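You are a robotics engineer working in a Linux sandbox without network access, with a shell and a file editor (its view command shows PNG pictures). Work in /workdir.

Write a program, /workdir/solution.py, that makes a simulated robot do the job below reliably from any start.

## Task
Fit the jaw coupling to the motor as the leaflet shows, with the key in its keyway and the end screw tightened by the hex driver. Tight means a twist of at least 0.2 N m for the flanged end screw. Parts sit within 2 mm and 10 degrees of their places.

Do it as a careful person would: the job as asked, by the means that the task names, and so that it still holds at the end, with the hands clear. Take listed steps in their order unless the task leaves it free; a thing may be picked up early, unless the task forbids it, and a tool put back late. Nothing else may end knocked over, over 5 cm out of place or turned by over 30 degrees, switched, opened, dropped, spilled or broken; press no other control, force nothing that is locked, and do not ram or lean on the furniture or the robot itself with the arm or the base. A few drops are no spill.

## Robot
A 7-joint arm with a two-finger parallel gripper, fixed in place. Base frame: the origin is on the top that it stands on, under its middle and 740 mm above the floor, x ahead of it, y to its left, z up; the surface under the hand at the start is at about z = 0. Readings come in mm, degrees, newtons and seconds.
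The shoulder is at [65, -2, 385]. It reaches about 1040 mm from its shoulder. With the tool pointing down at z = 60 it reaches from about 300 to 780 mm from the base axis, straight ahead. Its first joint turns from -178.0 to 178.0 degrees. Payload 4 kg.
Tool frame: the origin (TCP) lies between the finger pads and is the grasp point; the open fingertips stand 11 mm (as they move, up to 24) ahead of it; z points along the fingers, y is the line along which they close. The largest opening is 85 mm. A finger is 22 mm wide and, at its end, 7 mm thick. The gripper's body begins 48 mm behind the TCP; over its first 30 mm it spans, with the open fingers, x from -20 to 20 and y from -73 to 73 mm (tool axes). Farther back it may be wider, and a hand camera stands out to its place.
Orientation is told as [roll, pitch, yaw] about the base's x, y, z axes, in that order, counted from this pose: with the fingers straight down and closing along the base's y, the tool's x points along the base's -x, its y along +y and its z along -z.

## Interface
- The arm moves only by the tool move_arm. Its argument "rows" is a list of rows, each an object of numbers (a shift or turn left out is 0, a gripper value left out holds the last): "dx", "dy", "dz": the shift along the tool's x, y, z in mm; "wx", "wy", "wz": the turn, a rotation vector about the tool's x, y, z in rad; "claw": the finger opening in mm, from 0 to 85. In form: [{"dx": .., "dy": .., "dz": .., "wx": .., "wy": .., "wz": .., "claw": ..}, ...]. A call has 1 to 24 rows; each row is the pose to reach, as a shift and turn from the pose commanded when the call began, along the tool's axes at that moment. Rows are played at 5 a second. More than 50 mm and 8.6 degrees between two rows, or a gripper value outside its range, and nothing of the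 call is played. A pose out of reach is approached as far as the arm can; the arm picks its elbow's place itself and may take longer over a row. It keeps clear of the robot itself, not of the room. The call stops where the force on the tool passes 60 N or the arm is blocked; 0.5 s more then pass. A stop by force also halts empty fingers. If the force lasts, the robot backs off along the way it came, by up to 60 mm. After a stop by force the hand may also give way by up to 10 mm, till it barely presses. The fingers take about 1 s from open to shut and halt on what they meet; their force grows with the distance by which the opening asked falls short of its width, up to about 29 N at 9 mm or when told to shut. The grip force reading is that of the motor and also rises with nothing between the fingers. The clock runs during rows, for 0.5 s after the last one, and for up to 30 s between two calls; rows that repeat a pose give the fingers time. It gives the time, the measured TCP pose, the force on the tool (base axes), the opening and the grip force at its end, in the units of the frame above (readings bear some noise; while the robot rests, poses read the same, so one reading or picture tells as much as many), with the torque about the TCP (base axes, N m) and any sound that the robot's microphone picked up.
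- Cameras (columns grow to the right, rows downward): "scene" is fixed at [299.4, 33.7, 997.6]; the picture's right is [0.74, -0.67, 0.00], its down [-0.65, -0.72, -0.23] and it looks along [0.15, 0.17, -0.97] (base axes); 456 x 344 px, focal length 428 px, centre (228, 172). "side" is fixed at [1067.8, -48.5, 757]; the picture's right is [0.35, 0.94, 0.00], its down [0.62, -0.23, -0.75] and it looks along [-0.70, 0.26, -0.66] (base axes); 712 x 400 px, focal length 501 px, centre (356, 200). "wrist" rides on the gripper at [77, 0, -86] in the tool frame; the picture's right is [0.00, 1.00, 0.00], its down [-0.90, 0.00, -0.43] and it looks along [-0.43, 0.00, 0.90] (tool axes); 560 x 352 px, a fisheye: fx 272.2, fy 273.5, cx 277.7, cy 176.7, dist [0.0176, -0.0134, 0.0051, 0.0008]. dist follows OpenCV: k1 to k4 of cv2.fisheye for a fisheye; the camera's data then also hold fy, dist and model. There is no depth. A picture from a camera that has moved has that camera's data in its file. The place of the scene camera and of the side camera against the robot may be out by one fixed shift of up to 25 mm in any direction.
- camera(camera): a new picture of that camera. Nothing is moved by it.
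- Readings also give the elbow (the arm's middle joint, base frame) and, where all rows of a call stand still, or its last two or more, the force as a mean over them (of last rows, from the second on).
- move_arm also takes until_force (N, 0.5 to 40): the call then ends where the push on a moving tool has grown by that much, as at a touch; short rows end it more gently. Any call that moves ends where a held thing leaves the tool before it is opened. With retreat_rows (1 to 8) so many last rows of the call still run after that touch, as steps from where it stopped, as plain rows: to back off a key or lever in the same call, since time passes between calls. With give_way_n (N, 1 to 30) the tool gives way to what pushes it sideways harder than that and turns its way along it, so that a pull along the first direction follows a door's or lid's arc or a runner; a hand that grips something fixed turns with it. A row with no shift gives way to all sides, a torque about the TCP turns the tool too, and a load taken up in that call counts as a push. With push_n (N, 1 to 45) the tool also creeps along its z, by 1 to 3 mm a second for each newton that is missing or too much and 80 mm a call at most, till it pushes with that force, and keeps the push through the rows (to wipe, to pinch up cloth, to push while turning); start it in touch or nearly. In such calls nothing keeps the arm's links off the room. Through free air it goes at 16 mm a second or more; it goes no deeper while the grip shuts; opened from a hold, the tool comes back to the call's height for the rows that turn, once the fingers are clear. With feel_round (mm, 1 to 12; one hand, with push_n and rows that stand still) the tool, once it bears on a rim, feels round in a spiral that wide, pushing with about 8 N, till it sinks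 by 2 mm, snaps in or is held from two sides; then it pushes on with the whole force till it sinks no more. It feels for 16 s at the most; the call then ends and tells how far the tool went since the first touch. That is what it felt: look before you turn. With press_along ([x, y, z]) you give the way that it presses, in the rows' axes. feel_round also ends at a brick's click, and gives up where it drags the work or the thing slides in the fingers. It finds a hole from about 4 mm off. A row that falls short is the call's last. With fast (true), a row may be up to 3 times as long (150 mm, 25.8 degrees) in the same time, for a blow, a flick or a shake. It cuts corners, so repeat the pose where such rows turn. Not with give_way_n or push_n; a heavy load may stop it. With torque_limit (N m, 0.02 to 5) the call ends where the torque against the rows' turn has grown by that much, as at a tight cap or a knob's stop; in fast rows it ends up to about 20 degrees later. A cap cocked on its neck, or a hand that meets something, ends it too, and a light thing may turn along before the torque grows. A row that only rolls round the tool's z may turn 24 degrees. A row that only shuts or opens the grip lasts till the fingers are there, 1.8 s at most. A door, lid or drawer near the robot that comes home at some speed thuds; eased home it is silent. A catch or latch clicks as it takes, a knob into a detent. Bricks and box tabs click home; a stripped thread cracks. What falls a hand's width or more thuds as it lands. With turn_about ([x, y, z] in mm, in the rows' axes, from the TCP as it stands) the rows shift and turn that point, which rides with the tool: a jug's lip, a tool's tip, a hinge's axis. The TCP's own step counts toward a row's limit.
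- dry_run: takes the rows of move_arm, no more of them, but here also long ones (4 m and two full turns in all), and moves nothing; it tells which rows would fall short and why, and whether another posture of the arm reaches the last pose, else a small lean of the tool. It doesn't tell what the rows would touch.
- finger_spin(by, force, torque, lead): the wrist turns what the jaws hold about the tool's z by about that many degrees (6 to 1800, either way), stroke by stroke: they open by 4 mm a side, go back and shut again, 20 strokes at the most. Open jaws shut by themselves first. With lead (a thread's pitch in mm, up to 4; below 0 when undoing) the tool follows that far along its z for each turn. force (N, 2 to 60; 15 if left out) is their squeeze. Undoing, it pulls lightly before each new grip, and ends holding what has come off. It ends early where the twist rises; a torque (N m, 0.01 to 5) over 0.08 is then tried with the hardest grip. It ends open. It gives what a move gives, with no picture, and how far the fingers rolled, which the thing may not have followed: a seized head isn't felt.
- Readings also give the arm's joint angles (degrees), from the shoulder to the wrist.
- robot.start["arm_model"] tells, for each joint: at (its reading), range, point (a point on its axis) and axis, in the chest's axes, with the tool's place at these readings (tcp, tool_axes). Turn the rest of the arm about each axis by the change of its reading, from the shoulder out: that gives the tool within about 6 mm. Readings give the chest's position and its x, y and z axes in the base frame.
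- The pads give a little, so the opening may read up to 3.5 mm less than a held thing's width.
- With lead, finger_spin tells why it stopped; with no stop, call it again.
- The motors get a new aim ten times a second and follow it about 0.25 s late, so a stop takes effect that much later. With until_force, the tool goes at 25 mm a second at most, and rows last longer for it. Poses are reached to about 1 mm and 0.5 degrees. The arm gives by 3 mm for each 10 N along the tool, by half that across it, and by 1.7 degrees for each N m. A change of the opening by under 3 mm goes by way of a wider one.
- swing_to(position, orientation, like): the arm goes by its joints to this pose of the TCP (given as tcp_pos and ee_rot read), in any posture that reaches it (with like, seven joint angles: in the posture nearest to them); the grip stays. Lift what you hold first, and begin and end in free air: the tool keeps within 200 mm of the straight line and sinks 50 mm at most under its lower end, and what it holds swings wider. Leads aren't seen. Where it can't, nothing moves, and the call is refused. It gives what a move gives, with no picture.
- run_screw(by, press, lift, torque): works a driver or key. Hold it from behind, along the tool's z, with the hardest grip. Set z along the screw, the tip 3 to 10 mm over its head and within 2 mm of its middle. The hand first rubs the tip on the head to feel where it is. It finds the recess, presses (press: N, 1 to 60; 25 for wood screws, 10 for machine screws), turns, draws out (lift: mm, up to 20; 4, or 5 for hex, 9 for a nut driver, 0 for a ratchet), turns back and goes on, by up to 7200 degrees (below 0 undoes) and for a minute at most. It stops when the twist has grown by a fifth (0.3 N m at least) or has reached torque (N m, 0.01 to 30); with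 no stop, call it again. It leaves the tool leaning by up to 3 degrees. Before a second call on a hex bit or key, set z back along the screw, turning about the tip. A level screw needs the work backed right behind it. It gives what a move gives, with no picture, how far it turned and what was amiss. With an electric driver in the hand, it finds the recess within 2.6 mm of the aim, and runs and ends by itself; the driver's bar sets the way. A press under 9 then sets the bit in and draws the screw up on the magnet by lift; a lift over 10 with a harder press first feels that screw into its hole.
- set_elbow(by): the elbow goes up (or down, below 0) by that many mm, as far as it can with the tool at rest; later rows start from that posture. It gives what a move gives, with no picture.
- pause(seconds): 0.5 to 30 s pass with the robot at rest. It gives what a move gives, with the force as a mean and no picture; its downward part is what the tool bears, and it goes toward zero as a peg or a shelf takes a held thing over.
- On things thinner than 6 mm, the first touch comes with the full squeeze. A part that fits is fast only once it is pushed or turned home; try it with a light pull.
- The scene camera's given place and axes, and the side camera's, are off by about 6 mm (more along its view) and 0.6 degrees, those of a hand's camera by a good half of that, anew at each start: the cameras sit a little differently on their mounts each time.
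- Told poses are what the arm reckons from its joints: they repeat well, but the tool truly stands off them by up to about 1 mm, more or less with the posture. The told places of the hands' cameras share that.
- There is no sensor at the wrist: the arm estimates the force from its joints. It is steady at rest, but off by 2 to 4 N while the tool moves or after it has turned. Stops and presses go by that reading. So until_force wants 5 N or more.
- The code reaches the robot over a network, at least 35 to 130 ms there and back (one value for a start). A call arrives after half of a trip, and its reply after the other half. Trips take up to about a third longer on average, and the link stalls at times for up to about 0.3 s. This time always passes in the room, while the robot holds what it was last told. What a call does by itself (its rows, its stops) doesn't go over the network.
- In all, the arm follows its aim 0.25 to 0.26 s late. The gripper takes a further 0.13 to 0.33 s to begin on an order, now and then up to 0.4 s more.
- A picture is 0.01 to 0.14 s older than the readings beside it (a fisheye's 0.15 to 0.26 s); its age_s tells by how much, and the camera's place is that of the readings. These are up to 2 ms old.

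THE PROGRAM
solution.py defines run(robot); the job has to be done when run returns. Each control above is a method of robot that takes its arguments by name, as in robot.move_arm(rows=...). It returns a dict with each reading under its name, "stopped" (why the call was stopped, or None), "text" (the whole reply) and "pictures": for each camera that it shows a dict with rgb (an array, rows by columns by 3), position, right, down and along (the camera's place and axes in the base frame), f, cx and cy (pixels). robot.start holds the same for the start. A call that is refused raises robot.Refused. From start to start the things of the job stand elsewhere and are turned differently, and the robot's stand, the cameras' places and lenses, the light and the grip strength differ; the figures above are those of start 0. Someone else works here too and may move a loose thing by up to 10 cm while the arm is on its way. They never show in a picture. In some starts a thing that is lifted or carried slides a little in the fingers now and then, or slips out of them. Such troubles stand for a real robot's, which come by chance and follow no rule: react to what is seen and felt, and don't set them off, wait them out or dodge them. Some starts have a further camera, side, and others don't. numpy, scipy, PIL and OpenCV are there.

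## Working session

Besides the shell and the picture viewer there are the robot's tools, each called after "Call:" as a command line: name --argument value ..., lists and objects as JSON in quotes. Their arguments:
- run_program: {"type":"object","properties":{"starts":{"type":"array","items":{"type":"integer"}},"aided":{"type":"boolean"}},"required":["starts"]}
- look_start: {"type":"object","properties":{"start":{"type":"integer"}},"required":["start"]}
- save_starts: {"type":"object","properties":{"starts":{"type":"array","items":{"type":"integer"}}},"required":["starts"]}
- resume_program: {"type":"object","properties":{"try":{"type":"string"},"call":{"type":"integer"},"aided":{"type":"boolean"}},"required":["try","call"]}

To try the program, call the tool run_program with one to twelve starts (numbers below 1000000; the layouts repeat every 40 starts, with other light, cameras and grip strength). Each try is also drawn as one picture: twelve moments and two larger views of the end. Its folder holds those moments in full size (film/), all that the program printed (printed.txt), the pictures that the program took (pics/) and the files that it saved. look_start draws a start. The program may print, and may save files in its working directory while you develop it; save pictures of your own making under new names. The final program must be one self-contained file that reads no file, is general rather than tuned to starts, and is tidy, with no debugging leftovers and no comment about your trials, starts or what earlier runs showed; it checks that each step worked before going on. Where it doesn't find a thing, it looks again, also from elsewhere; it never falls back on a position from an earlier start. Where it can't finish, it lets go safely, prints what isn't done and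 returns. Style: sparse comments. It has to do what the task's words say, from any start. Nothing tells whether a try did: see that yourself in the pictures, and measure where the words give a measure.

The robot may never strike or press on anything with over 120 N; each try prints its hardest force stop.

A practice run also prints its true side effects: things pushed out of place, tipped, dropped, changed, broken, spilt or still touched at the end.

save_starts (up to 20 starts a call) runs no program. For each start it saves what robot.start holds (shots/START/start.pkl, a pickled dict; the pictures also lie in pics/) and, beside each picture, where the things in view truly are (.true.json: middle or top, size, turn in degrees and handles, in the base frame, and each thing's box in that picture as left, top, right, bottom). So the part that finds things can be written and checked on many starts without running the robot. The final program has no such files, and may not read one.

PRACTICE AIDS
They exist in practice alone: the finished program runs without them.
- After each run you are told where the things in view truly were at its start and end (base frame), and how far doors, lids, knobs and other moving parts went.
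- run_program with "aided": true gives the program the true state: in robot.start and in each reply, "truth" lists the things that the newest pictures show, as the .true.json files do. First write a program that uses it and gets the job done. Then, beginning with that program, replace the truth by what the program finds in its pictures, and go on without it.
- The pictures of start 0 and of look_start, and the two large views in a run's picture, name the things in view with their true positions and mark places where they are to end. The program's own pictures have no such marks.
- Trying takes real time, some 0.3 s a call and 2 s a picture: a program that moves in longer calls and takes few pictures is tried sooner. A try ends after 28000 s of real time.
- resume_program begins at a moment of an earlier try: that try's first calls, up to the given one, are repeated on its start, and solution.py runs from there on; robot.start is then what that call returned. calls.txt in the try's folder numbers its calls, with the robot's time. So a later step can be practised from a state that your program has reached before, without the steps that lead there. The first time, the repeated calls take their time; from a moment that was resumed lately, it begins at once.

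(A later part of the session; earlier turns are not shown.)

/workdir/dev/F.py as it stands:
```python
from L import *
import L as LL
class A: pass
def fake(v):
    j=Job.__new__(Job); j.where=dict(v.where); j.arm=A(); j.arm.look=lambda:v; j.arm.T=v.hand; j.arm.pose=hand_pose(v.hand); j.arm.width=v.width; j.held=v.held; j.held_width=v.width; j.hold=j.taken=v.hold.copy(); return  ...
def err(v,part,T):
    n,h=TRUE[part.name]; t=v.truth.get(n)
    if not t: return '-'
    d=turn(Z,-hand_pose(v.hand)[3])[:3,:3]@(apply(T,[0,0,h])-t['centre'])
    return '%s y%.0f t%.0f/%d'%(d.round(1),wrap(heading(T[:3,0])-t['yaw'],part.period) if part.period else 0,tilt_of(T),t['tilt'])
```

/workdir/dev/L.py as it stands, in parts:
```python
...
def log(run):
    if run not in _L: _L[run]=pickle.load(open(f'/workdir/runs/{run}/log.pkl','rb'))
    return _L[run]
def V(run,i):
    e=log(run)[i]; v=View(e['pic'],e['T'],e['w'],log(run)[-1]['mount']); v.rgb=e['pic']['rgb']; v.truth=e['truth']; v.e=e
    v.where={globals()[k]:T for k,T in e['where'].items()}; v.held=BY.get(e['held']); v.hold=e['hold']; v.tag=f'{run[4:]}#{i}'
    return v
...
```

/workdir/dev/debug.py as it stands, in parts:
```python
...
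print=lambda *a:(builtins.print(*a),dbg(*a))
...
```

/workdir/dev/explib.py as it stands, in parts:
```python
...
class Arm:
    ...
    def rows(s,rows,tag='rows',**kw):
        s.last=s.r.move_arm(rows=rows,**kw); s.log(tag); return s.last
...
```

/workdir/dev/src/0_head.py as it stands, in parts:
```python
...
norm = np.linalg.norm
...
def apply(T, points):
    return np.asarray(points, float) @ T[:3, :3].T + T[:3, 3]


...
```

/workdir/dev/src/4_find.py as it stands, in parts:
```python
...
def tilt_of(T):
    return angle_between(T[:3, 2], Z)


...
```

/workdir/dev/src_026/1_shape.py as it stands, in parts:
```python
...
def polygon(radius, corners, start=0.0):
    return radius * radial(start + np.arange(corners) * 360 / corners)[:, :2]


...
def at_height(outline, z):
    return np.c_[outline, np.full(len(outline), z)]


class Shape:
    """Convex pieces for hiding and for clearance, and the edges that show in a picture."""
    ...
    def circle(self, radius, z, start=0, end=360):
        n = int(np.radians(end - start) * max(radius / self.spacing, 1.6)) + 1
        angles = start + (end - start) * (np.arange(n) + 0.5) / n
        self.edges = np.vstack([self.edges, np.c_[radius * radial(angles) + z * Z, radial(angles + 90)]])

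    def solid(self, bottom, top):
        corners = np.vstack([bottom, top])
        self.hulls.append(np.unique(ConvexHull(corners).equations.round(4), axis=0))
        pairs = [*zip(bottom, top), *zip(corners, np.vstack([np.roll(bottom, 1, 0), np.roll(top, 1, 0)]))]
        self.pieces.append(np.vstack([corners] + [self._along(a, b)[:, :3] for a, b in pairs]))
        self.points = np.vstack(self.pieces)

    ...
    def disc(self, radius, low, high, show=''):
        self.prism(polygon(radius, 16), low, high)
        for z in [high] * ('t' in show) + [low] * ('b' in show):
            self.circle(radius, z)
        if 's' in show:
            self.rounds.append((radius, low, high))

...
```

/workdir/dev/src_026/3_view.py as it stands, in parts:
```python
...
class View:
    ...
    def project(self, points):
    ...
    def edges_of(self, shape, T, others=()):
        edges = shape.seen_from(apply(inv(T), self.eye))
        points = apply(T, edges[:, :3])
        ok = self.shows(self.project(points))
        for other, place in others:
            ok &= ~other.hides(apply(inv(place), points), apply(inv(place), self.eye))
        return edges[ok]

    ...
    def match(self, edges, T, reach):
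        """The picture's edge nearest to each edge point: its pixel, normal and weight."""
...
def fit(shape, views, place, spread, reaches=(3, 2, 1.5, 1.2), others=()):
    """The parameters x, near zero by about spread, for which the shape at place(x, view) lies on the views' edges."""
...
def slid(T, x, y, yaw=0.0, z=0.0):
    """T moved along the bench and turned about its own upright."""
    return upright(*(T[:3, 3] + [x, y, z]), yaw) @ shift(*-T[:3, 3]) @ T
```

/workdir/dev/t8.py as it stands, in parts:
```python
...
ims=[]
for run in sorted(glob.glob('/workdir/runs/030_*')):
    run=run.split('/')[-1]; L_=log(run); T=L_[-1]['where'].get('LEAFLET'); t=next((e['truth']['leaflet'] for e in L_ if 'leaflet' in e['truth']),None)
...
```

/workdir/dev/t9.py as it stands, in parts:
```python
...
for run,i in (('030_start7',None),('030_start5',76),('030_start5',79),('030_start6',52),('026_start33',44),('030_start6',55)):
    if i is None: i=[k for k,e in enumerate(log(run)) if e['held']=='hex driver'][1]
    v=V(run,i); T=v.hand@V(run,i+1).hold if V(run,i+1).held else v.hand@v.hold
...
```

View /tmp/a.png

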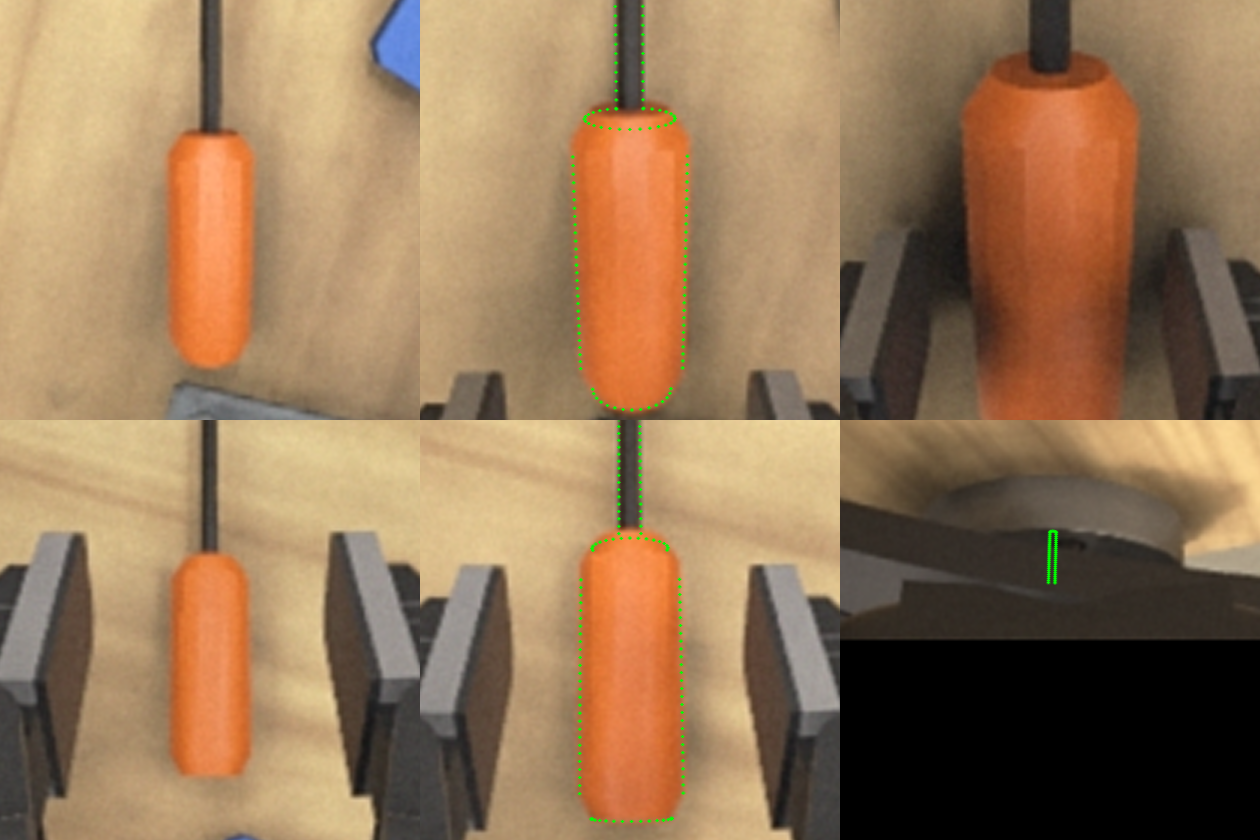

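```bash
cd /workdir/dev; cat > t11.py <<'E'
from F import *
def model(p):
    r0,z0,z1,r1,z2,r2,z3,rs=p; s=Shape(2)
    s.disc(rs,0,z0,'bs'); s.disc(r1,z1,z2,'s')
    s.solid(at_height(polygon(r0,16),z0),at_height(polygon(r1,16),z1)); s.solid(at_height(polygon(r1,16),z2),at_height(polygon(r2,16),z3))
    s.circle(r0,z0); s.circle(r2,z3); s.circle(r1,z1); s.circle(r1,z2); return s
sets=[]
for run in sorted(glob.glob('/workdir/runs/030_*')):
    run=run.split('/')[-1]; L_=log(run); cur=[]
    for i,e in enumerate(L_):
        if e['ctx'][-1:]==['grip:hex driver']:
            cur.append(i)
            if len(cur)==3 and L_[i+1]['held']=='hex driver': sets.append((run,cur,e['where']['DRIVER']))
        else: cur=[]
print([(r,c) for r,c,_ in sets])
sets=[([V(r,i) for i in c],T) for r,c,T in sets]
p=np.array([8.4,68,74,11.8,129,9.6,134,2.7]); 
for it in range(4):
    s=model(p); rows=[]
    for n,(vs,T) in enumerate(sets):
        T=slid(T,*fit(s,vs,lambda x,v:slid(T,*x),[2,2,2 if tilt_of(T)>20 else .01,.3])); sets[n]=(vs,T)
        for v in vs:
            e=v.edges_of(s,T); m=v.match(e,T,1.5); r=((v.project(apply(T,e[:,:3]))-m[0])*m[1]).sum(1)
            rad=np.c_[e[:,:2]/norm(e[:,:2],axis=1,keepdims=True),0*e[:,0]]
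            J=[((v.project(apply(T,e[:,:3]+0.1*d))-v.project(apply(T,e[:,:3])))*m[1]).sum(1)*10 for d in (rad,Z)]
            rows.append(np.c_[e[:,2],norm(e[:,:2],axis=1),abs(e[:,5]),r,m[2],J[0],J[1]])
    R=np.vstack(rows)
    def solve(sel,nz=True):
        a=R[sel]; w=a[:,4]/(1+(a[:,3]/.7)**2); J=a[:,5:7] if nz else a[:,5:6]; return -np.linalg.solve(J.T@(J*w[:,None]),J.T@(w*a[:,3])),w.sum()/len(w)
    out={k:solve((abs(R[:,0]-z)<1e-3)&(R[:,2]<.5)) for k,z in (('z0',p[1]),('z1',p[2]),('z2',p[4]),('z3',p[6]),('tip',0))}
    out['side']=solve((R[:,2]>.5)&(R[:,1]>8),False); out['shank']=solve((R[:,2]>.5)&(R[:,1]<8),False)
    print(p,{k:(a.round(2).tolist(),round(b,2)) for k,(a,b) in out.items()})
    p[[0,1]]+=out['z0'][0]; p[[5,6]]+=out['z3'][0]; p[3]+=out['side'][0][0]; p[7]+=out['shank'][0][0]; p[2]+=out['z1'][0][1]*.5;  p[4]+=out['z2'][0][1]*.5
E
python3 t11.py
```

```text
[('030_start10', [38, 39, 40]), ('030_start11', [46, 47, 48]), ('030_start12', [38, 39, 40]), ('030_start33', [39, 40, 41]), ('030_start4', [47, 48, 49]), ('030_start5', [72, 73, 74]), ('030_start6', [44, 45, 46]), ('030_start6', [48, 49, 50]), ('030_start7', [43, 44, 45]), ('030_start9', [44, 45, 46])]
[  8.4  68.   74.   11.8 129.    9.6 134.    2.7] {'z0': ([-0.22, 0.01], np.float64(0.49)), 'z1': ([-0.02, 0.13], np.float64(0.55)), 'z2': ([0.03, -0.03], np.float64(0.33)), 'z3': ([-0.13, 0.17], np.float64(0.42)), 'tip': ([-0.1, 0.17], np.float64(0.23)), 'side': ([0.08], np.float64(0.81)), 'shank': ([-0.02], np.float64(0.57))}
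[  8.18  68.01  74.07  11.88 128.98   9.47 134.17   2.68] {'z0': ([-0.23, 0.0], np.float64(0.6)), 'z1': ([0.0, 0.05], np.float64(0.58)), 'z2': ([-0.02, -0.08], np.float64(0.32)), 'z3': ([-0.14, 0.11], np.float64(0.48)), 'tip': ([-0.02, 0.17], np.float64(0.24)), 'side': ([0.05], np.float64(0.83)), 'shank': ([-0.01], np.float64(0.57))}
[  7.95  68.01  74.09  11.92 128.94   9.33 134.28   2.67] {'z0': ([-0.09, -0.01], np.float64(0.7)), 'z1': ([-0.01, 0.01], np.float64(0.59)), 'z2': ([-0.04, -0.07], np.float64(0.31)), 'z3': ([-0.09, 0.07], np.float64(0.54)), 'tip': ([0.01, 0.19], np.float64(0.23)), 'side': ([0.02], np.float64(0.84)), 'shank': ([-0.0], np.float64(0.58))}
[  7.86  68.    74.1   11.94 128.91   9.24 134.36   2.67] {'z0': ([-0.04, -0.0], np.float64(0.72)), 'z1': ([-0.03, 0.01], np.float64(0.59)), 'z2': ([-0.05, -0.06], np.float64(0.32)), 'z3': ([-0.07, 0.08], np.float64(0.57)), 'tip': ([-0.0, 0.19], np.float64(0.22)), 'side': ([0.0], np.float64(0.84)), 'shank': ([0.0], np.float64(0.58))}
```

```bash
cd /workdir/dev; wc -l src/*.py; cat src/0_head.py src/1_shape.py src/2_things.py
```

```text
   82 src/0_head.py
  125 src/1_shape.py
  114 src/2_things.py
  180 src/3_view.py
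  201 src/4_find.py
  157 src/5_arm.py
  156 src/6_bench.py
  258 src/7_hands.py
   98 src/8_job.py
  269 src/9_screw.py
 1640 total
"""Fits a jaw coupling to a motor: hub, key, end screw, spider, pump hub. Units: mm, degrees, N."""
from dataclasses import dataclass
from functools import lru_cache, partial
from itertools import islice, product
from typing import Callable

import cv2
import numpy as np
from scipy.optimize import least_squares
from scipy.spatial import ConvexHull
from scipy.spatial.transform import Rotation

X, Y, Z = np.eye(3)
inv = np.linalg.inv
norm = np.linalg.norm


class Trouble(Exception):
    """A step did not work."""


# ---------------------------------------------------------------- geometry

def wrap(angle, period=360):
    return (angle + period / 2) % period - period / 2


def heading(v):
    return np.degrees(np.arctan2(v[1], v[0]))


def radial(angle):
    a = np.radians(angle)
    return np.stack([np.cos(a), np.sin(a), 0 * a], -1)


def shift(x=0.0, y=0.0, z=0.0):
    T = np.eye(4)
    T[:3, 3] = x, y, z
    return T


def turn(axis, angle):
    T = np.eye(4)
    T[:3, :3] = cv2.Rodrigues(np.asarray(axis, float) * np.radians(angle))[0]
    return T


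def upright(x, y, z=0.0, yaw=0.0):
    return shift(x, y, z) @ turn(Z, yaw)


def nudge(x):
    return shift(*x[:3]) @ turn(x[3:6], 1)


def apply(T, points):
    return np.asarray(points, float) @ T[:3, :3].T + T[:3, 3]


def angle_between(a, b):
    return np.degrees(np.arccos(np.clip(a @ b / (norm(a) * norm(b)), -1, 1)))


def turned(A, B):
    return np.degrees(Rotation.from_matrix(A[:3, :3].T @ B[:3, :3]).magnitude())


def hand_frame(pose):
    """pose is x, y, z, yaw, tilt. The fingers close level; a positive tilt lowers the camera's side."""
    return upright(*pose[:4]) @ turn(Y, 180 - pose[4])


def hand_pose(T):
    yaw = heading(T[:3, 1]) - 90
    return np.r_[T[:3, 3], yaw, np.degrees(np.arctan2(T[:3, 2] @ radial(yaw), -T[2, 2]))]


def fingertip(width):
    """How far the fingertips stand ahead of the TCP."""
    return np.sqrt(57.15 ** 2 - (width / 2 - 5) ** 2) - 32.1


# ---------------------------------------------------------------- shapes

def box(x0, x1, y0, y1):
    return np.array([(x1, y1), (x0, y1), (x0, y0), (x1, y0)], float)


def square(half):
    return box(-half, half, -half, half)


def polygon(radius, corners, start=0.0):
    return radius * radial(start + np.arange(corners) * 360 / corners)[:, :2]


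def rotated(outline, angle):
    return np.asarray(outline, float) @ turn(Z, angle)[:2, :2].T


def at_height(outline, z):
    return np.c_[outline, np.full(len(outline), z)]


class Shape:
    """Convex pieces for hiding and for clearance, and the edges that show in a picture."""

    def __init__(self, spacing):
        self.spacing = spacing
        self.hulls, self.pieces, self.rounds = [], [], []
        self.points, self.edges = np.zeros((0, 3)), np.zeros((0, 6))

    def _along(self, a, b):
        a, b = np.array(a, float), np.array(b, float)
        n = int(norm(b - a) / self.spacing) + 1
        return np.c_[a + (b - a) * (np.arange(n)[:, None] + 1) / (n + 1), np.tile((b - a) / norm(b - a), (n, 1))]

    def edge(self, *corners):
        self.edges = np.vstack([self.edges] + [self._along(a, b) for a, b in zip(corners, corners[1:])])

    def rim(self, outline, z):
        self.edge(*at_height(np.vstack([outline, outline[:1]]), z))

    def circle(self, radius, z, start=0, end=360):
        n = int(np.radians(end - start) * max(radius / self.spacing, 1.6)) + 1
        angles = start + (end - start) * (np.arange(n) + 0.5) / n
        self.edges = np.vstack([self.edges, np.c_[radius * radial(angles) + z * Z, radial(angles + 90)]])

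    def solid(self, bottom, top):
        corners = np.vstack([bottom, top])
        self.hulls.append(np.unique(ConvexHull(corners).equations.round(4), axis=0))
        pairs = [*zip(bottom, top), *zip(corners, np.vstack([np.roll(bottom, 1, 0), np.roll(top, 1, 0)]))]
        self.pieces.append(np.vstack([corners] + [self._along(a, b)[:, :3] for a, b in pairs]))
        self.points = np.vstack(self.pieces)

    def prism(self, outline, low, high, show=''):
        """show names the edges that count in a picture: t(op), b(ottom), s(ides)."""
        self.solid(at_height(outline, low), at_height(outline, high))
        for z in [high] * ('t' in show) + [low] * ('b' in show):
            self.rim(outline, z)
        for x, y in outline if 's' in show else ():
            self.edge((x, y, low), (x, y, high))

    def disc(self, radius, low, high, show=''):
        self.prism(polygon(radius, 16), low, high)
        for z in [high] * ('t' in show) + [low] * ('b' in show):
            self.circle(radius, z)
        if 's' in show:
            self.rounds.append((radius, low, high))

    @property
    def middle(self):
        return Z * self.points[:, 2].max() / 2

    def distance(self, points):
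        return np.min([(points @ h[:, :3].T + h[:, 3]).max(1) for h in self.hulls], axis=0)

    def hides(self, points, eye, margin=-0.3):
        hidden = np.zeros(len(points), bool)
        for h in self.hulls:
            here = points @ h[:, :3].T + h[:, 3] - margin
            slope = h[:, :3] @ eye + h[:, 3] - margin - here + 1e-9
            crossing = -here / slope
            hidden |= np.where(slope < 0, crossing, 0).max(1).clip(0) < np.where(slope > 0, crossing, 1).min(1).clip(None, 1)
        return hidden

    def seen_from(self, eye):
        edges = [self.edges]
        for radius, low, high in self.rounds:
            if norm(eye[:2]) > radius + 1:
                half = np.degrees(np.arccos(radius / norm(eye[:2])))
                for foot in radius * radial(heading(eye) + np.array([-half, half])):
                    edges.append(self._along(foot + low * Z, foot + high * Z))
        edges = np.vstack(edges)
        return edges[~self.hides(edges[:, :3], eye)]


def clearance(shape, T, others):
    """The least distance, up to 30, between the shape at T and the others."""
    points, gap = apply(T, shape.points), 30.0
    for other, place in others:
        local = apply(inv(place), points)
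        local = local[((local > other.points.min(0) - 45) & (local < other.points.max(0) + 45)).all(1)]
        if len(local):
            gap = min(gap, other.distance(local).min(), shape.distance(apply(inv(T) @ place, other.points)).min())
    return gap


@lru_cache(maxsize=None)
def hand_shape(width):
    s = Shape(9)
    pad, tip = width / 2, fingertip(width)
    for side in (1, -1):
        def slab(half, *outline):
            s.solid(*([(x, side * y, z) for y, z in outline] for x in (-half, half)))

        slab(11, (pad, tip), (pad + 7, tip), (pad + 7, tip - 38), (pad, tip - 38))
        slab(11, (pad + 7, tip - 6), (pad + 13, tip - 9), (pad + 14, tip - 38), (pad + 7, tip - 38))
        slab(20, (pad + 1, tip - 38), (pad + 27, tip - 36), (max(pad + 31, 60), tip - 55), (73 - (85 - width) * 0.1, -62),
             (73 - (85 - width) * 0.1, -100), (6, -100), (6, -72))
    s.disc(45, -140, -75)
    s.disc(48, -350, -135)
    s.prism(box(40, 108, -17, 17), -125, -76)
    s.prism(box(35, 80, -47, 47), -190, -140)
    return s


# ---------------------------------------------------------------- the things, each upright on z = 0

SHAFT_TOP = 143.5


def motor_shape():
    """The keyway faces -y, away from the terminal box."""
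    s = Shape(4)
    s.prism(square(65.4), 0, 6, 't')
    s.disc(50, 6, 96)
    s.prism(box(-25, 25, 44, 72), 36, 79)
    s.prism(square(48.2), 95, 112, 't')
    s.prism(square(44.25), 112, 116.1, 't')
    s.disc(30.2, 116, 116.9, 't')
    s.disc(9.5, 117, SHAFT_TOP)
    s.circle(9.5, SHAFT_TOP, -60, 240)
    s.circle(3.2, SHAFT_TOP)
    return s


def add_jaws(s, first, root, end):
    """Three jaws that reach from the height root to the height end."""
    for k in range(3):
        middle = first + 120 * k
        corners = np.vstack([27.5 * radial(middle + np.array([-14, 14])), 17 * radial(middle + np.array([14, -14]))])
        s.prism(corners[:, :2], min(root, end), max(root, end), 's')
        s.edge(*(corners[[1, 2, 3, 0]] + end * Z))
        s.circle(27.3, end, middle - 13, middle + 13)
        s.circle(27.4, root, middle + 14, middle + 106)


def hub_shape():
    s = Shape(2)
    s.disc(27.5, 0, 25, 'bs')
    s.circle(9.8, 25, -65, 245)
    s.edge(*at_height([(3.6, -9.2), (3.6, -12.7), (-3.6, -12.7), (-3.6, -9.2)], 25))
    add_jaws(s, 90, 25, 39)
    return s


def pump_hub_shape():
    s = Shape(2)
    s.disc(27.5, 14, 39, 'ts')
    s.circle(8.5, 39)
    add_jaws(s, 30, 14, 0)
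    return s


def spider_shape():
    s = Shape(2)
    s.disc(15.2, 0, 15)
    s.circle(12.7, 15)
    arm = [(14.8, -3.8), (20.5, -5.0), (26.2, -4.8), (26.2, 4.8), (20.5, 5.0), (14.8, 3.8)]
    for k in range(6):
        s.prism(rotated(arm, 60 * k), 0, 15)
        for z in (0, 15):
            s.edge(*at_height(rotated(arm, 60 * k), z))
    return s


def key_shape():
    s = Shape(1.2)
    s.prism(square(3), 0, 24, 'tbs')
    return s


def screw_shape():
    s = Shape(1.5)
    s.disc(3, 0, 15, 'bs')
    s.disc(12, 15, 16.5, 't')
    s.disc(5, 16.5, 22.5, 'ts')
    s.circle(2.7, 22.5)
    return s


def driver_shape():
    s = Shape(2)
    s.disc(2.7, 0, 70, 'bs')
    s.disc(11.8, 76, 130, 's')
    s.disc(9.2, 70, 134, 'tb')
    return s


def stand_shape():
    s = Shape(3)
    s.prism(box(-135, 25, -22.5, 22.5), 0, 12, 't')
    s.disc(8.5, 12, 34, 'ts')
    return s


def leaflet_shape():
    """A card that leans back toward +y."""
    s = Shape(12)
    s.solid(*([(x, -97, 0), (x, 97, 0), (x, 46, 268)] for x in (-210, 210)))
    s.edge((-210, 48, 265), (-210, -96, 5), (210, -96, 5), (210, 48, 265))
    return s


def plinth_shape():
    """The robot's own base plate and camera pole."""
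    s = Shape(12)
    s.prism(box(-95, 118, -180, 220), 66, 100)
    s.prism(polygon(32, 8) + [-55, 190], 100, 700)
    s.prism(polygon(55, 8) + [60, 0], 100, 400)
    return s


MOTOR, LEAFLET, PLINTH, STAND = motor_shape(), leaflet_shape(), plinth_shape(), stand_shape()
HUB, KEY, SCREW, SPIDER, PUMP, DRIVER = hub_shape(), key_shape(), screw_shape(), spider_shape(), pump_hub_shape(), driver_shape()
DRIVER_TIP = Shape(0.5)
DRIVER_TIP.disc(2.6, 0, 10, 'bs')
ELBOW_ROOM = Shape(12)
ELBOW_ROOM.solid(at_height(polygon(55, 12), 0), at_height(polygon(115, 12), 100))
```

```bash
cd /workdir/dev; cat src/3_view.py src/4_find.py
```

```text
# ---------------------------------------------------------------- pictures

class View:
    """One picture of the wrist camera, with the hand's pose and opening at that moment."""

    def __init__(self, picture, hand, width, mount):
        self.hand, self.width = hand, width
        axes = np.array([picture['right'], picture['down'], picture['along']], float).T
        u, _, vt = np.linalg.svd(axes)
        self.told = shift(*picture['position'])
        self.told[:3, :3] = u @ vt
        self.remount(mount)
        self.focal = np.array([picture['f'], picture.get('fy', picture['f'])])
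        self.centre = np.array([picture['cx'], picture['cy']])
        self.dist = picture.get('dist') if picture.get('model') == 'fisheye' else None
        rgb = np.asarray(picture['rgb'], np.float32)
        rgb = cv2.GaussianBlur(rgb, (0, 0), 0.7)
        self.planes = rgb @ np.float32([[0.33, 0.33, 0.33], [0, 1, -1], [0.8, -0.8, 0]]).T
        self.light = cv2.GaussianBlur(self.planes[..., 0], (0, 0), 2) + 40
        gx, gy = (cv2.Sobel(self.planes, -1, *d, scale=1 / 8) / self.light[..., None] for d in ((1, 0), (0, 1)))
        self.tensor = np.dstack([(gx * gx).sum(2), (gx * gy).sum(2), (gy * gy).sum(2)])
        self.colours = self._colours(np.log(rgb + 12))
        around = cv2.medianBlur(rgb.round().astype(np.uint8), 17) + np.float32(12)
        self.colours['speck'] = (norm(np.log((rgb + 12) / around), axis=2) / 0.3).clip(0, 1)
        self.clear = self._clear()

    def remount(self, mount):
        self.camera = self.told @ nudge(mount)
        self.eye = self.camera[:3, 3]

    def project(self, points):
        q = (np.asarray(points, float) - self.eye) @ self.camera[:3, :3]
        r = np.hypot(q[..., 0], q[..., 1]) + 1e-9
        t = np.arctan2(r, q[..., 2])
        if self.dist is None:
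            d = np.tan(np.minimum(t, 1.5))
        else:
            d = t * np.polyval([*self.dist[::-1], 1], np.minimum(t, 1.3) ** 2)
        return q[..., :2] * (d / r)[..., None] * self.focal + self.centre

    @staticmethod
    def _colours(log):
        """How much each pixel looks like each colour, judged against the wood of the bench."""
        red, green, blue = np.moveaxis(log, 2, 0)
        warm, yellow = red - green, green - blue
        lit = (green > 4.3) & (warm > 0.05)
        count, bins = np.histogram(yellow[lit], 50, (0.2, 0.7))
        count = np.convolve(count, [1, 2, 3, 2, 1], 'same')
        level = bins[np.flatnonzero(count >= 0.4 * count.max())[-1]] - 0.02
        wood = lit & (abs(yellow - level) < 0.05)
        if wood.sum() < 500:
            wood, level = lit, 0.36
        yellow = yellow - level
        warm, light = warm - np.median(warm[wood]), green - np.median(green[wood])

        def ramp(v, low, high):
            return np.clip((v - low) / (high - low), 0, 1).astype(np.float32)

        hot = ramp(warm, 0.18, 0.32)
        cold = ramp(-yellow, 0.42, 0.56)
        pale = ramp(-yellow, 0.07, 0.17)
        dark = ramp(-light, 0.55, 0.85) * (1 - hot) * (1 - cold)
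        return {'red': hot * ramp(warm * 0.3 - yellow, 0.0, 0.15), 'orange': hot * ramp(yellow, 0.0, 0.15), 'blue': cold,
                'dark': dark, 'grey': pale * (1 - hot) * (1 - cold),
                'wood': (1 - pale) * (1 - hot) * ramp(light, -1.1, -0.8)}

    def _clear(self):
        clear = np.zeros_like(self.light)
        cv2.circle(clear, tuple(map(int, self.centre)), int(self.focal[0]), 1, -1)
        clear[:3] = clear[-16:] = clear[:, :3] = clear[:, -3:] = 0
        return self.without(clear, [apply(self.hand, p) for p in hand_shape(round(self.width)).pieces[:6]])

    def without(self, mask, pieces):
        mask = mask.copy()
        for points in pieces:
            points = points[(points - self.eye) @ self.camera[:3, 2] > 0]
            if len(points):
                cv2.fillPoly(mask, [cv2.convexHull(self.project(points).round().astype(np.int32))], 0)
        return cv2.erode(mask, np.ones((5, 5)))

    def shows(self, uv):
        """Whether these pixels lie in the picture and beside the gripper."""
        return self.sample(self.clear, uv) > 0.99

    @staticmethod
    def sample(image, uv):
        flat = uv.reshape(-1, 2).astype(np.float32)
        grid = np.resize(flat, (len(flat) // 1000 + 1, 1000, 2))
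        out = cv2.remap(image, grid, None, cv2.INTER_LINEAR, borderMode=cv2.BORDER_REPLICATE)
        return out.reshape(-1, *image.shape[2:])[:len(flat)].reshape(*uv.shape[:-1], *image.shape[2:])

    def trace(self, edges, T):
        """Pixels and unit normals of edges, for one pose T or a stack of them."""
        R, t = np.swapaxes(T[..., :3, :3], -1, -2), T[..., None, :3, 3]
        uv = self.project(edges[:, :3] @ R + t)
        along = self.project((edges[:, :3] + 0.2 * edges[:, 3:]) @ R + t) - uv
        return uv, along[..., ::-1] * [-1, 1] / (norm(along, axis=-1, keepdims=True) + 1e-9)

    def edges_of(self, shape, T, others=()):
        edges = shape.seen_from(apply(inv(T), self.eye))
        points = apply(T, edges[:, :3])
        ok = self.shows(self.project(points))
        for other, place in others:
            ok &= ~other.hides(apply(inv(place), points), apply(inv(place), self.eye))
        return edges[ok]

    def support(self, edges, T):
        """From 0 to 1 for each edge point: how clearly the picture has an edge there, running that way."""
        uv, n = self.trace(edges, T)
        xx, xy, yy = np.moveaxis(self.sample(self.tensor, uv), -1, 0)
        across = xx * n[..., 0] ** 2 + 2 * xy * n[..., 0] * n[..., 1] + yy * n[..., 1] ** 2
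        clean = (2 * across - xx - yy).clip(0) ** 2 / (xx + yy + 1e-9)
        return clean / (clean + 0.022 ** 2)

    def match(self, edges, T, reach):
        """The picture's edge nearest to each edge point: its pixel, normal and weight."""
        uv, n = self.trace(edges, T)
        steps = np.arange(-reach - 1, reach + 1.1, 0.25)
        lines = uv[:, None] + steps[:, None] * n[:, None]
        profile = sum(self.sample(self.planes, lines + k * n[:, None, ::-1] * [1, -1]) for k in (-1, 0, 1)) / 3
        slope = norm(profile[:, 4:] - profile[:, :-4], axis=2) / self.sample(self.light, uv)[:, None]
        middle, steps = slope[:, 2:-2], steps[4:-4]
        peak = (middle >= slope[:, 1:-3]) & (middle >= slope[:, 3:-1])
        value = peak * np.sqrt(middle) * np.exp(-0.5 * (steps / reach) ** 2)
        best, rows = value.argmax(1), np.arange(len(uv))
        left, top, right = (slope[rows, best + k] for k in (0, 2, 4))
        offset = steps[best] + (0.25 * (right - left) / (2 * top - left - right + 1e-6)).clip(-0.25, 0.25)
        return uv + offset[:, None] * n, n, (value[rows, best] > 0) * ((top - 0.012) / 0.04).clip(0, 1)


def fit(shape, views, place, spread, reaches=(3, 2, 1.5, 1.2), others=()):
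    """The parameters x, near zero by about spread, for which the shape at place(x, view) lies on the views' edges."""
    spread = np.array(spread, float)
    x = np.zeros(len(spread))
    for reach in reaches:
        seen = [(v, e, v.match(e, place(x, v), reach)) for v in views if len(e := v.edges_of(shape, place(x, v), others))]
        if not seen:
            break

        def misses(x):
            return np.concatenate([((v.project(apply(place(x, v), e[:, :3])) - m[0]) * m[1]).sum(1) for v, e, m in seen])

        r = misses(x)
        trust = np.concatenate([m[2] * 40 / max(m[2].sum(), 40) for _, _, m in seen])
        J = np.stack([misses(x + d) - r for d in np.eye(len(x)) * 0.01], 1) / 0.01
        for _ in range(4):
            w = trust / (1 + (r / (0.4 * reach)) ** 2) ** 2
            step = np.linalg.solve(J.T @ (J * w[:, None]) + np.diag(spread ** -2), -J.T @ (w * r) - x / spread ** 2)
            x, r = x + step, r + J @ step
    return x


def agreement(shape, views, poses, others=()):
    """The mean support of the shape's edges, for each of a stack of poses that are all near the first."""
    total, count = np.zeros(len(poses)), 0
    for v in views:
        edges = v.edges_of(shape, poses[0], others)
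        if len(edges):
            total, count = total + v.support(edges, poses).sum(1), count + len(edges)
    return total / max(count, 8)


def scan(shape, views, T, span, step, yaws=(0,), others=()):
    """The best of the poses on a level grid round T and at those turns about the vertical, with its agreement."""
    ticks = np.r_[0, np.arange(step, span + 1e-6, step), -np.arange(step, span + 1e-6, step)]
    best = (-1, T)
    for yaw in yaws:
        poses = np.tile(turn(Z, yaw) @ T, (len(ticks) ** 2, 1, 1))
        poses[:, :3, 3] = T[:3, 3] + [(x, y, 0) for x, y in product(ticks, ticks)]
        score = agreement(shape, views, poses, others)
        if score.max() > best[0]:
            best = score.max(), poses[score.argmax()]
    return best


def slid(T, x, y, yaw=0.0, z=0.0):
    """T moved along the bench and turned about its own upright."""
    return upright(*(T[:3, 3] + [x, y, z]), yaw) @ shift(*-T[:3, 3]) @ T



# ---------------------------------------------------------------- finding things

class Plan:
    """A patch of the bench seen from above: what the views show on level planes over it, known things left out."""

    def __init__(self, views, centre, half, step, others=()):
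        self.views, self.step = views, step
        ticks = np.arange(-half, half + step / 2, step)
        self.xy = np.stack(np.meshgrid(ticks, ticks), -1) + centre[:2]
        self.masks = [v.without(v.clear, [apply(T, p) for shape, T in others for p in shape.pieces]) for v in views]
        self.pixels = {}

    def mean(self, colour, z, kernel):
        """The mean of a colour under the kernel round each spot, over the views that show it."""
        if z not in self.pixels:
            points = np.dstack([self.xy, np.full(self.xy.shape[:2], z)])
            pixels = [v.project(points).astype(np.float32) for v in self.views]
            self.pixels[z] = [(uv, View.sample(mask, uv)) for mask, uv in zip(self.masks, pixels)]
        total = sum(View.sample(v.colours[colour], uv) * ok for v, (uv, ok) in zip(self.views, self.pixels[z]))
        count = sum(ok for _, ok in self.pixels[z])
        kernel = (kernel / kernel.sum()).astype(np.float32)
        total, count = (cv2.filter2D(a, -1, kernel, borderType=cv2.BORDER_CONSTANT) for a in (total, count))
        return total.clip(0) / np.maximum(count, 0.2 * len(self.views) + 0.4)

    def offsets(self, reach):
        n = int(reach / self.step) + 1
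        return np.mgrid[-n:n + 1, -n:n + 1][::-1].transpose(1, 2, 0) * self.step

    def ring(self, colour, z, inner, outer):
        r = norm(self.offsets(outer), axis=-1)
        return self.mean(colour, z, (r >= inner) & (r <= outer))

    def patch(self, colour, z, outline, yaw):
        local = rotated(self.offsets(norm(outline, axis=1).max()), -yaw)
        return self.mean(colour, z, ((local >= outline.min(0)) & (local <= outline.max(0))).all(-1))

    def peaks(self, score, apart, least, most=4):
        score, found = score.copy(), []
        while len(found) < most and score.max() > least:
            at = np.unravel_index(score.argmax(), score.shape)
            found.append((float(score[at]), self.xy[at]))
            score[norm(self.xy - self.xy[at], axis=-1) < apart] = 0
        return found


def motor_spots(views, centre):
    plan = Plan(views, centre, 450, 5)
    score = plan.ring('grey', 116, 0, 44) * (1 - plan.ring('wood', 8, 0, 58)) * plan.ring('wood', 50, 105, 130) ** 2
    return plan.peaks(score, 80, 0.25)


def find_leaflet(views, centre, others):
    plan, best = Plan(views, centre, 600, 8, others), (0.3, None)
    for yaw in range(0, 360, 6):
        card = plan.patch('grey', 0, box(-205, 205, -90, -40), yaw) * plan.patch('grey', 100, box(-205, 205, -45, -20), yaw)
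        beside = sum(plan.patch('wood', 0, box(x - 20, x + 20, -110, -60), yaw) for x in (-240, 240))
        score = card * plan.patch('wood', 0, box(-205, 205, -135, -103), yaw) * (beside + 0.5) / 2.5
        for value, xy in plan.peaks(score, 1, best[0], 1):
            best = value, upright(*xy, 0, yaw)
    T = best[1]
    return None if T is None else slid(T, *fit(LEAFLET, views, lambda x, v: slid(T, *x), [8, 8, 3], (8, 5, 3, 2), others))


def find_stand(views, centre, others):
    plan, best = Plan(views, centre, 440, 4, others), (0.35, None)
    for yaw in range(0, 360, 6):
        block = plan.patch('blue', 12, box(-133, 23, -20, 20), yaw) - plan.patch('blue', 12, box(-150, 40, -37, 37), yaw) / 2
        score = block * (1 + plan.ring('blue', 34, 0, 8) / 4 + plan.ring('orange', 110, 0, 10) / 2)
        for value, xy in plan.peaks(score, 1, best[0], 1):
            best = value, upright(*xy, 0, yaw)
    if best[1] is None:
        return None
    ways = best[1], best[1] @ upright(-110, 0, 0, 180)
    T = max((scan(STAND, views, T, 6, 1.5, (-4, -2, 0, 2, 4), others) for T in ways), key=lambda r: r[0])[1]
    return slid(T, *fit(STAND, views, lambda x, v: slid(T, *x), [3, 3, 2], others=others))


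def calibrate(views, motor):
    """The error of the camera's mounting, and the motor's pose, that bring the views of the motor into accord."""
    def place(x, v):
        return v.camera @ inv(v.told @ nudge(x[:6])) @ slid(motor, *x[6:])

    points, spread = MOTOR.edges[::10, :3], np.array([4, 4, 4, 0.5, 0.5, 0.5, 9, 9, 3])
    near = [(v, v.project(apply(scan(MOTOR, [v], motor, 12, 1)[1], points))) for v in views[:5]]
    rough = least_squares(lambda x: np.r_[np.ravel([v.project(apply(place(x, v), points)) - uv for v, uv in near]) / 10, x / spread],
                          np.zeros(9)).x
    x = rough + fit(MOTOR, views, lambda x, v: place(rough + x, v), spread, (5, 3, 2, 1.5, 1.2, 1.2))
    for v in views:
        v.remount(x[:6])
    turns = [slid(motor, x[6], x[7], x[8] + a) for a in (0, 90, 180, 270)]
    terminal_box = [(side, 57, 88) for side in (-10, 0, 10)]
    return x[:6], max(turns, key=lambda T: sum(View.sample(v.colours['blue'], v.project(apply(T, terminal_box))).sum() for v in views[:5]))


def hub_look(p):
    return p.ring('grey', 25, 12, 25) * (1 - p.ring('dark', 25, 12, 25)) * p.ring('wood', 20, 38, 48)


def key_look(p):
    standing = sum(p.ring('speck', z, 0, 2.6) for z in (6, 14, 22)) / 3 * (0.3 + p.ring('grey', 24, 0, 2.6)).clip(0, 1)
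    lying = p.ring('speck', 6, 0, 2.6) * p.ring('grey', 6, 0, 2.6)
    return np.maximum(standing, lying) * (1 - p.ring('grey', 10, 14, 19)) ** 3 * p.ring('wood', 10, 14, 19)


def screw_look(p):
    return np.maximum(p.ring('grey', 14, 0, 9), p.ring('dark', 14, 0, 9)) * p.ring('wood', 14, 17, 25) ** 2


def spider_look(p):
    return 1.4 * p.ring('red', 15, 12, 24) * (1 - p.ring('red', 15, 0, 9)) * p.ring('wood', 10, 32, 42)


def pump_look(p):
    return p.ring('dark', 39, 10, 25) * p.ring('wood', 30, 40, 50)


def driver_look(p):
    standing = p.ring('orange', 110, 0, 9) * p.ring('orange', 85, 0, 9) * (1 - p.ring('orange', 110, 45, 60))
    lying = p.ring('orange', 14, 0, 8) * (0.6 + p.ring('orange', 14, 8, 28)).clip(0, 1) * (1 - p.ring('orange', 14, 45, 60))
    return np.maximum(standing, lying)


@dataclass(eq=False)
class Part:
    name: str
    shape: Shape
    look: Callable        # how much each spot of a Plan looks like the part
    period: int           # the turn about its axis after which it looks the same; 0 if round
    fallen: tuple         # the tilts, other than upright, at which it can rest
    grip: tuple           # height of the pinch, how far the fingertips pass it, width
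    faces: range          # the directions in which the fingers may close on it
    seat: tuple = ()      # its place on the motor: y, z
    entry: float = 0.0    # height of its foot where it meets the assembly
    release: float = 0.0  # height of its foot where the fingers let go
    ease: float = 8.0     # how much they open then


MOTOR_HUB = Part('motor hub', HUB, hub_look, 360, (90, 180), (12, 9, 54), range(15, 360, 30), (0, 119.5), 143.5, 119.5)
SHAFT_KEY = Part('key', KEY, key_look, 90, (90,), (21, 4, 6), range(0, 360, 90), (-9.4, 119), 144.5, 138.5, 3.6)
END_SCREW = Part('end screw', SCREW, screw_look, 0, (57, 141, 180), (20, 3, 9), range(0, 360, 15), (0, 135.7), 143.5, 137, 5)
COUPLING_SPIDER = Part('spider', SPIDER, spider_look, 60, (90,), (11.5, 4, 53), range(0, 360, 60), (0, 144.5), 158.5, 151.5)
PUMP_HUB = Part('pump hub', PUMP, pump_look, 120, (90, 180), (25, 9, 54), range(15, 360, 30), (0, 145), 159.5, 145)
HEX_DRIVER = Part('hex driver', DRIVER, driver_look, 0, (90,), (106, 15, 23), range(0, 360, 15))
PARTS = MOTOR_HUB, PUMP_HUB, COUPLING_SPIDER, END_SCREW, SHAFT_KEY
REVERSIBLE = SHAFT_KEY, COUPLING_SPIDER


def tilt_of(T):
    return angle_between(T[:3, 2], Z)


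def grounded(shape, T):
    """T moved so that the shape rests on the bench with its middle over the origin."""
    return shift(*-apply(T, shape.middle)[:2], -apply(T, shape.points)[:, 2].min()) @ T


def reversed_pose(shape, T):
    return T @ shift(*2 * shape.middle) @ turn(X, 180)


def refine(part, views, T, others):
    in_stand = part is HEX_DRIVER and tilt_of(T) < 20
    spread = [2, 2, 8 if part.period or 20 < tilt_of(T) < 160 else 0.01, 0.01 if in_stand else 0.6]
    return slid(T, *fit(part.shape, views, lambda x, v: slid(T, *x), spread, others=others))


def matches(part, views, xy, tilt, others):
    """How well the part, resting at that tilt near xy, agrees with the views, and its pose."""
    rest = grounded(part.shape, turn(Y, tilt))
    if part is HEX_DRIVER:
        rest = shift(-35 * (tilt > 0), 0, 4 * (tilt == 0)) @ rest
    yaws = np.arange(0, (part.period or 1) if tilt % 180 == 0 else 180 if part in REVERSIBLE else 360, 10)
    T = max((scan(part.shape, views, upright(*xy, 0, a) @ rest, 7.5, 1.5, others=others) for a in yaws), key=lambda r: r[0])[1]
    T = refine(part, views, T, others)
    return agreement(part.shape, views, T[None], others)[0], T


def locate(part, views, centre, half, others, known=None):
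    """The part's pose within that distance of the centre, or None. known is its tilt, if that is not in question."""
    rests = list(zip((0, *part.fallen), (1, 0.95, 0.85, 0.8)))
    if known is not None:
        rests = [(min((0, *part.fallen), key=lambda tilt: abs(tilt - known)), 1)]
    masks = [other for other in others if part is not HEX_DRIVER or other[0] in (LEAFLET, SPIDER)]
    plan, best = Plan(views, centre, half, 2.5, masks), (0.17, None)
    for likeness, xy in plan.peaks(part.look(plan), 20, 0.3, 3):
        near = sorted(views, key=lambda v: norm(v.eye[:2] - xy) - 1000 * v.shows(v.project([[*xy, 10]]))[0])[:5]
        for tilt, odds in rests:
            if likeness * odds > best[0]:
                value, T = matches(part, near, xy, tilt, others)
                best = max(best, (likeness * odds * value, T), key=lambda r: r[0])
    return best[1]


def like(part, T, old):
    """Of the poses that look the same as T, the one nearest to old."""
    same = [T @ turn(Z, a) for a in np.arange(0, 360, part.period or 2)]
    if part in REVERSIBLE:
        same += [reversed_pose(part.shape, S) for S in same]
    return min(same, key=lambda S: turned(S, old))
```

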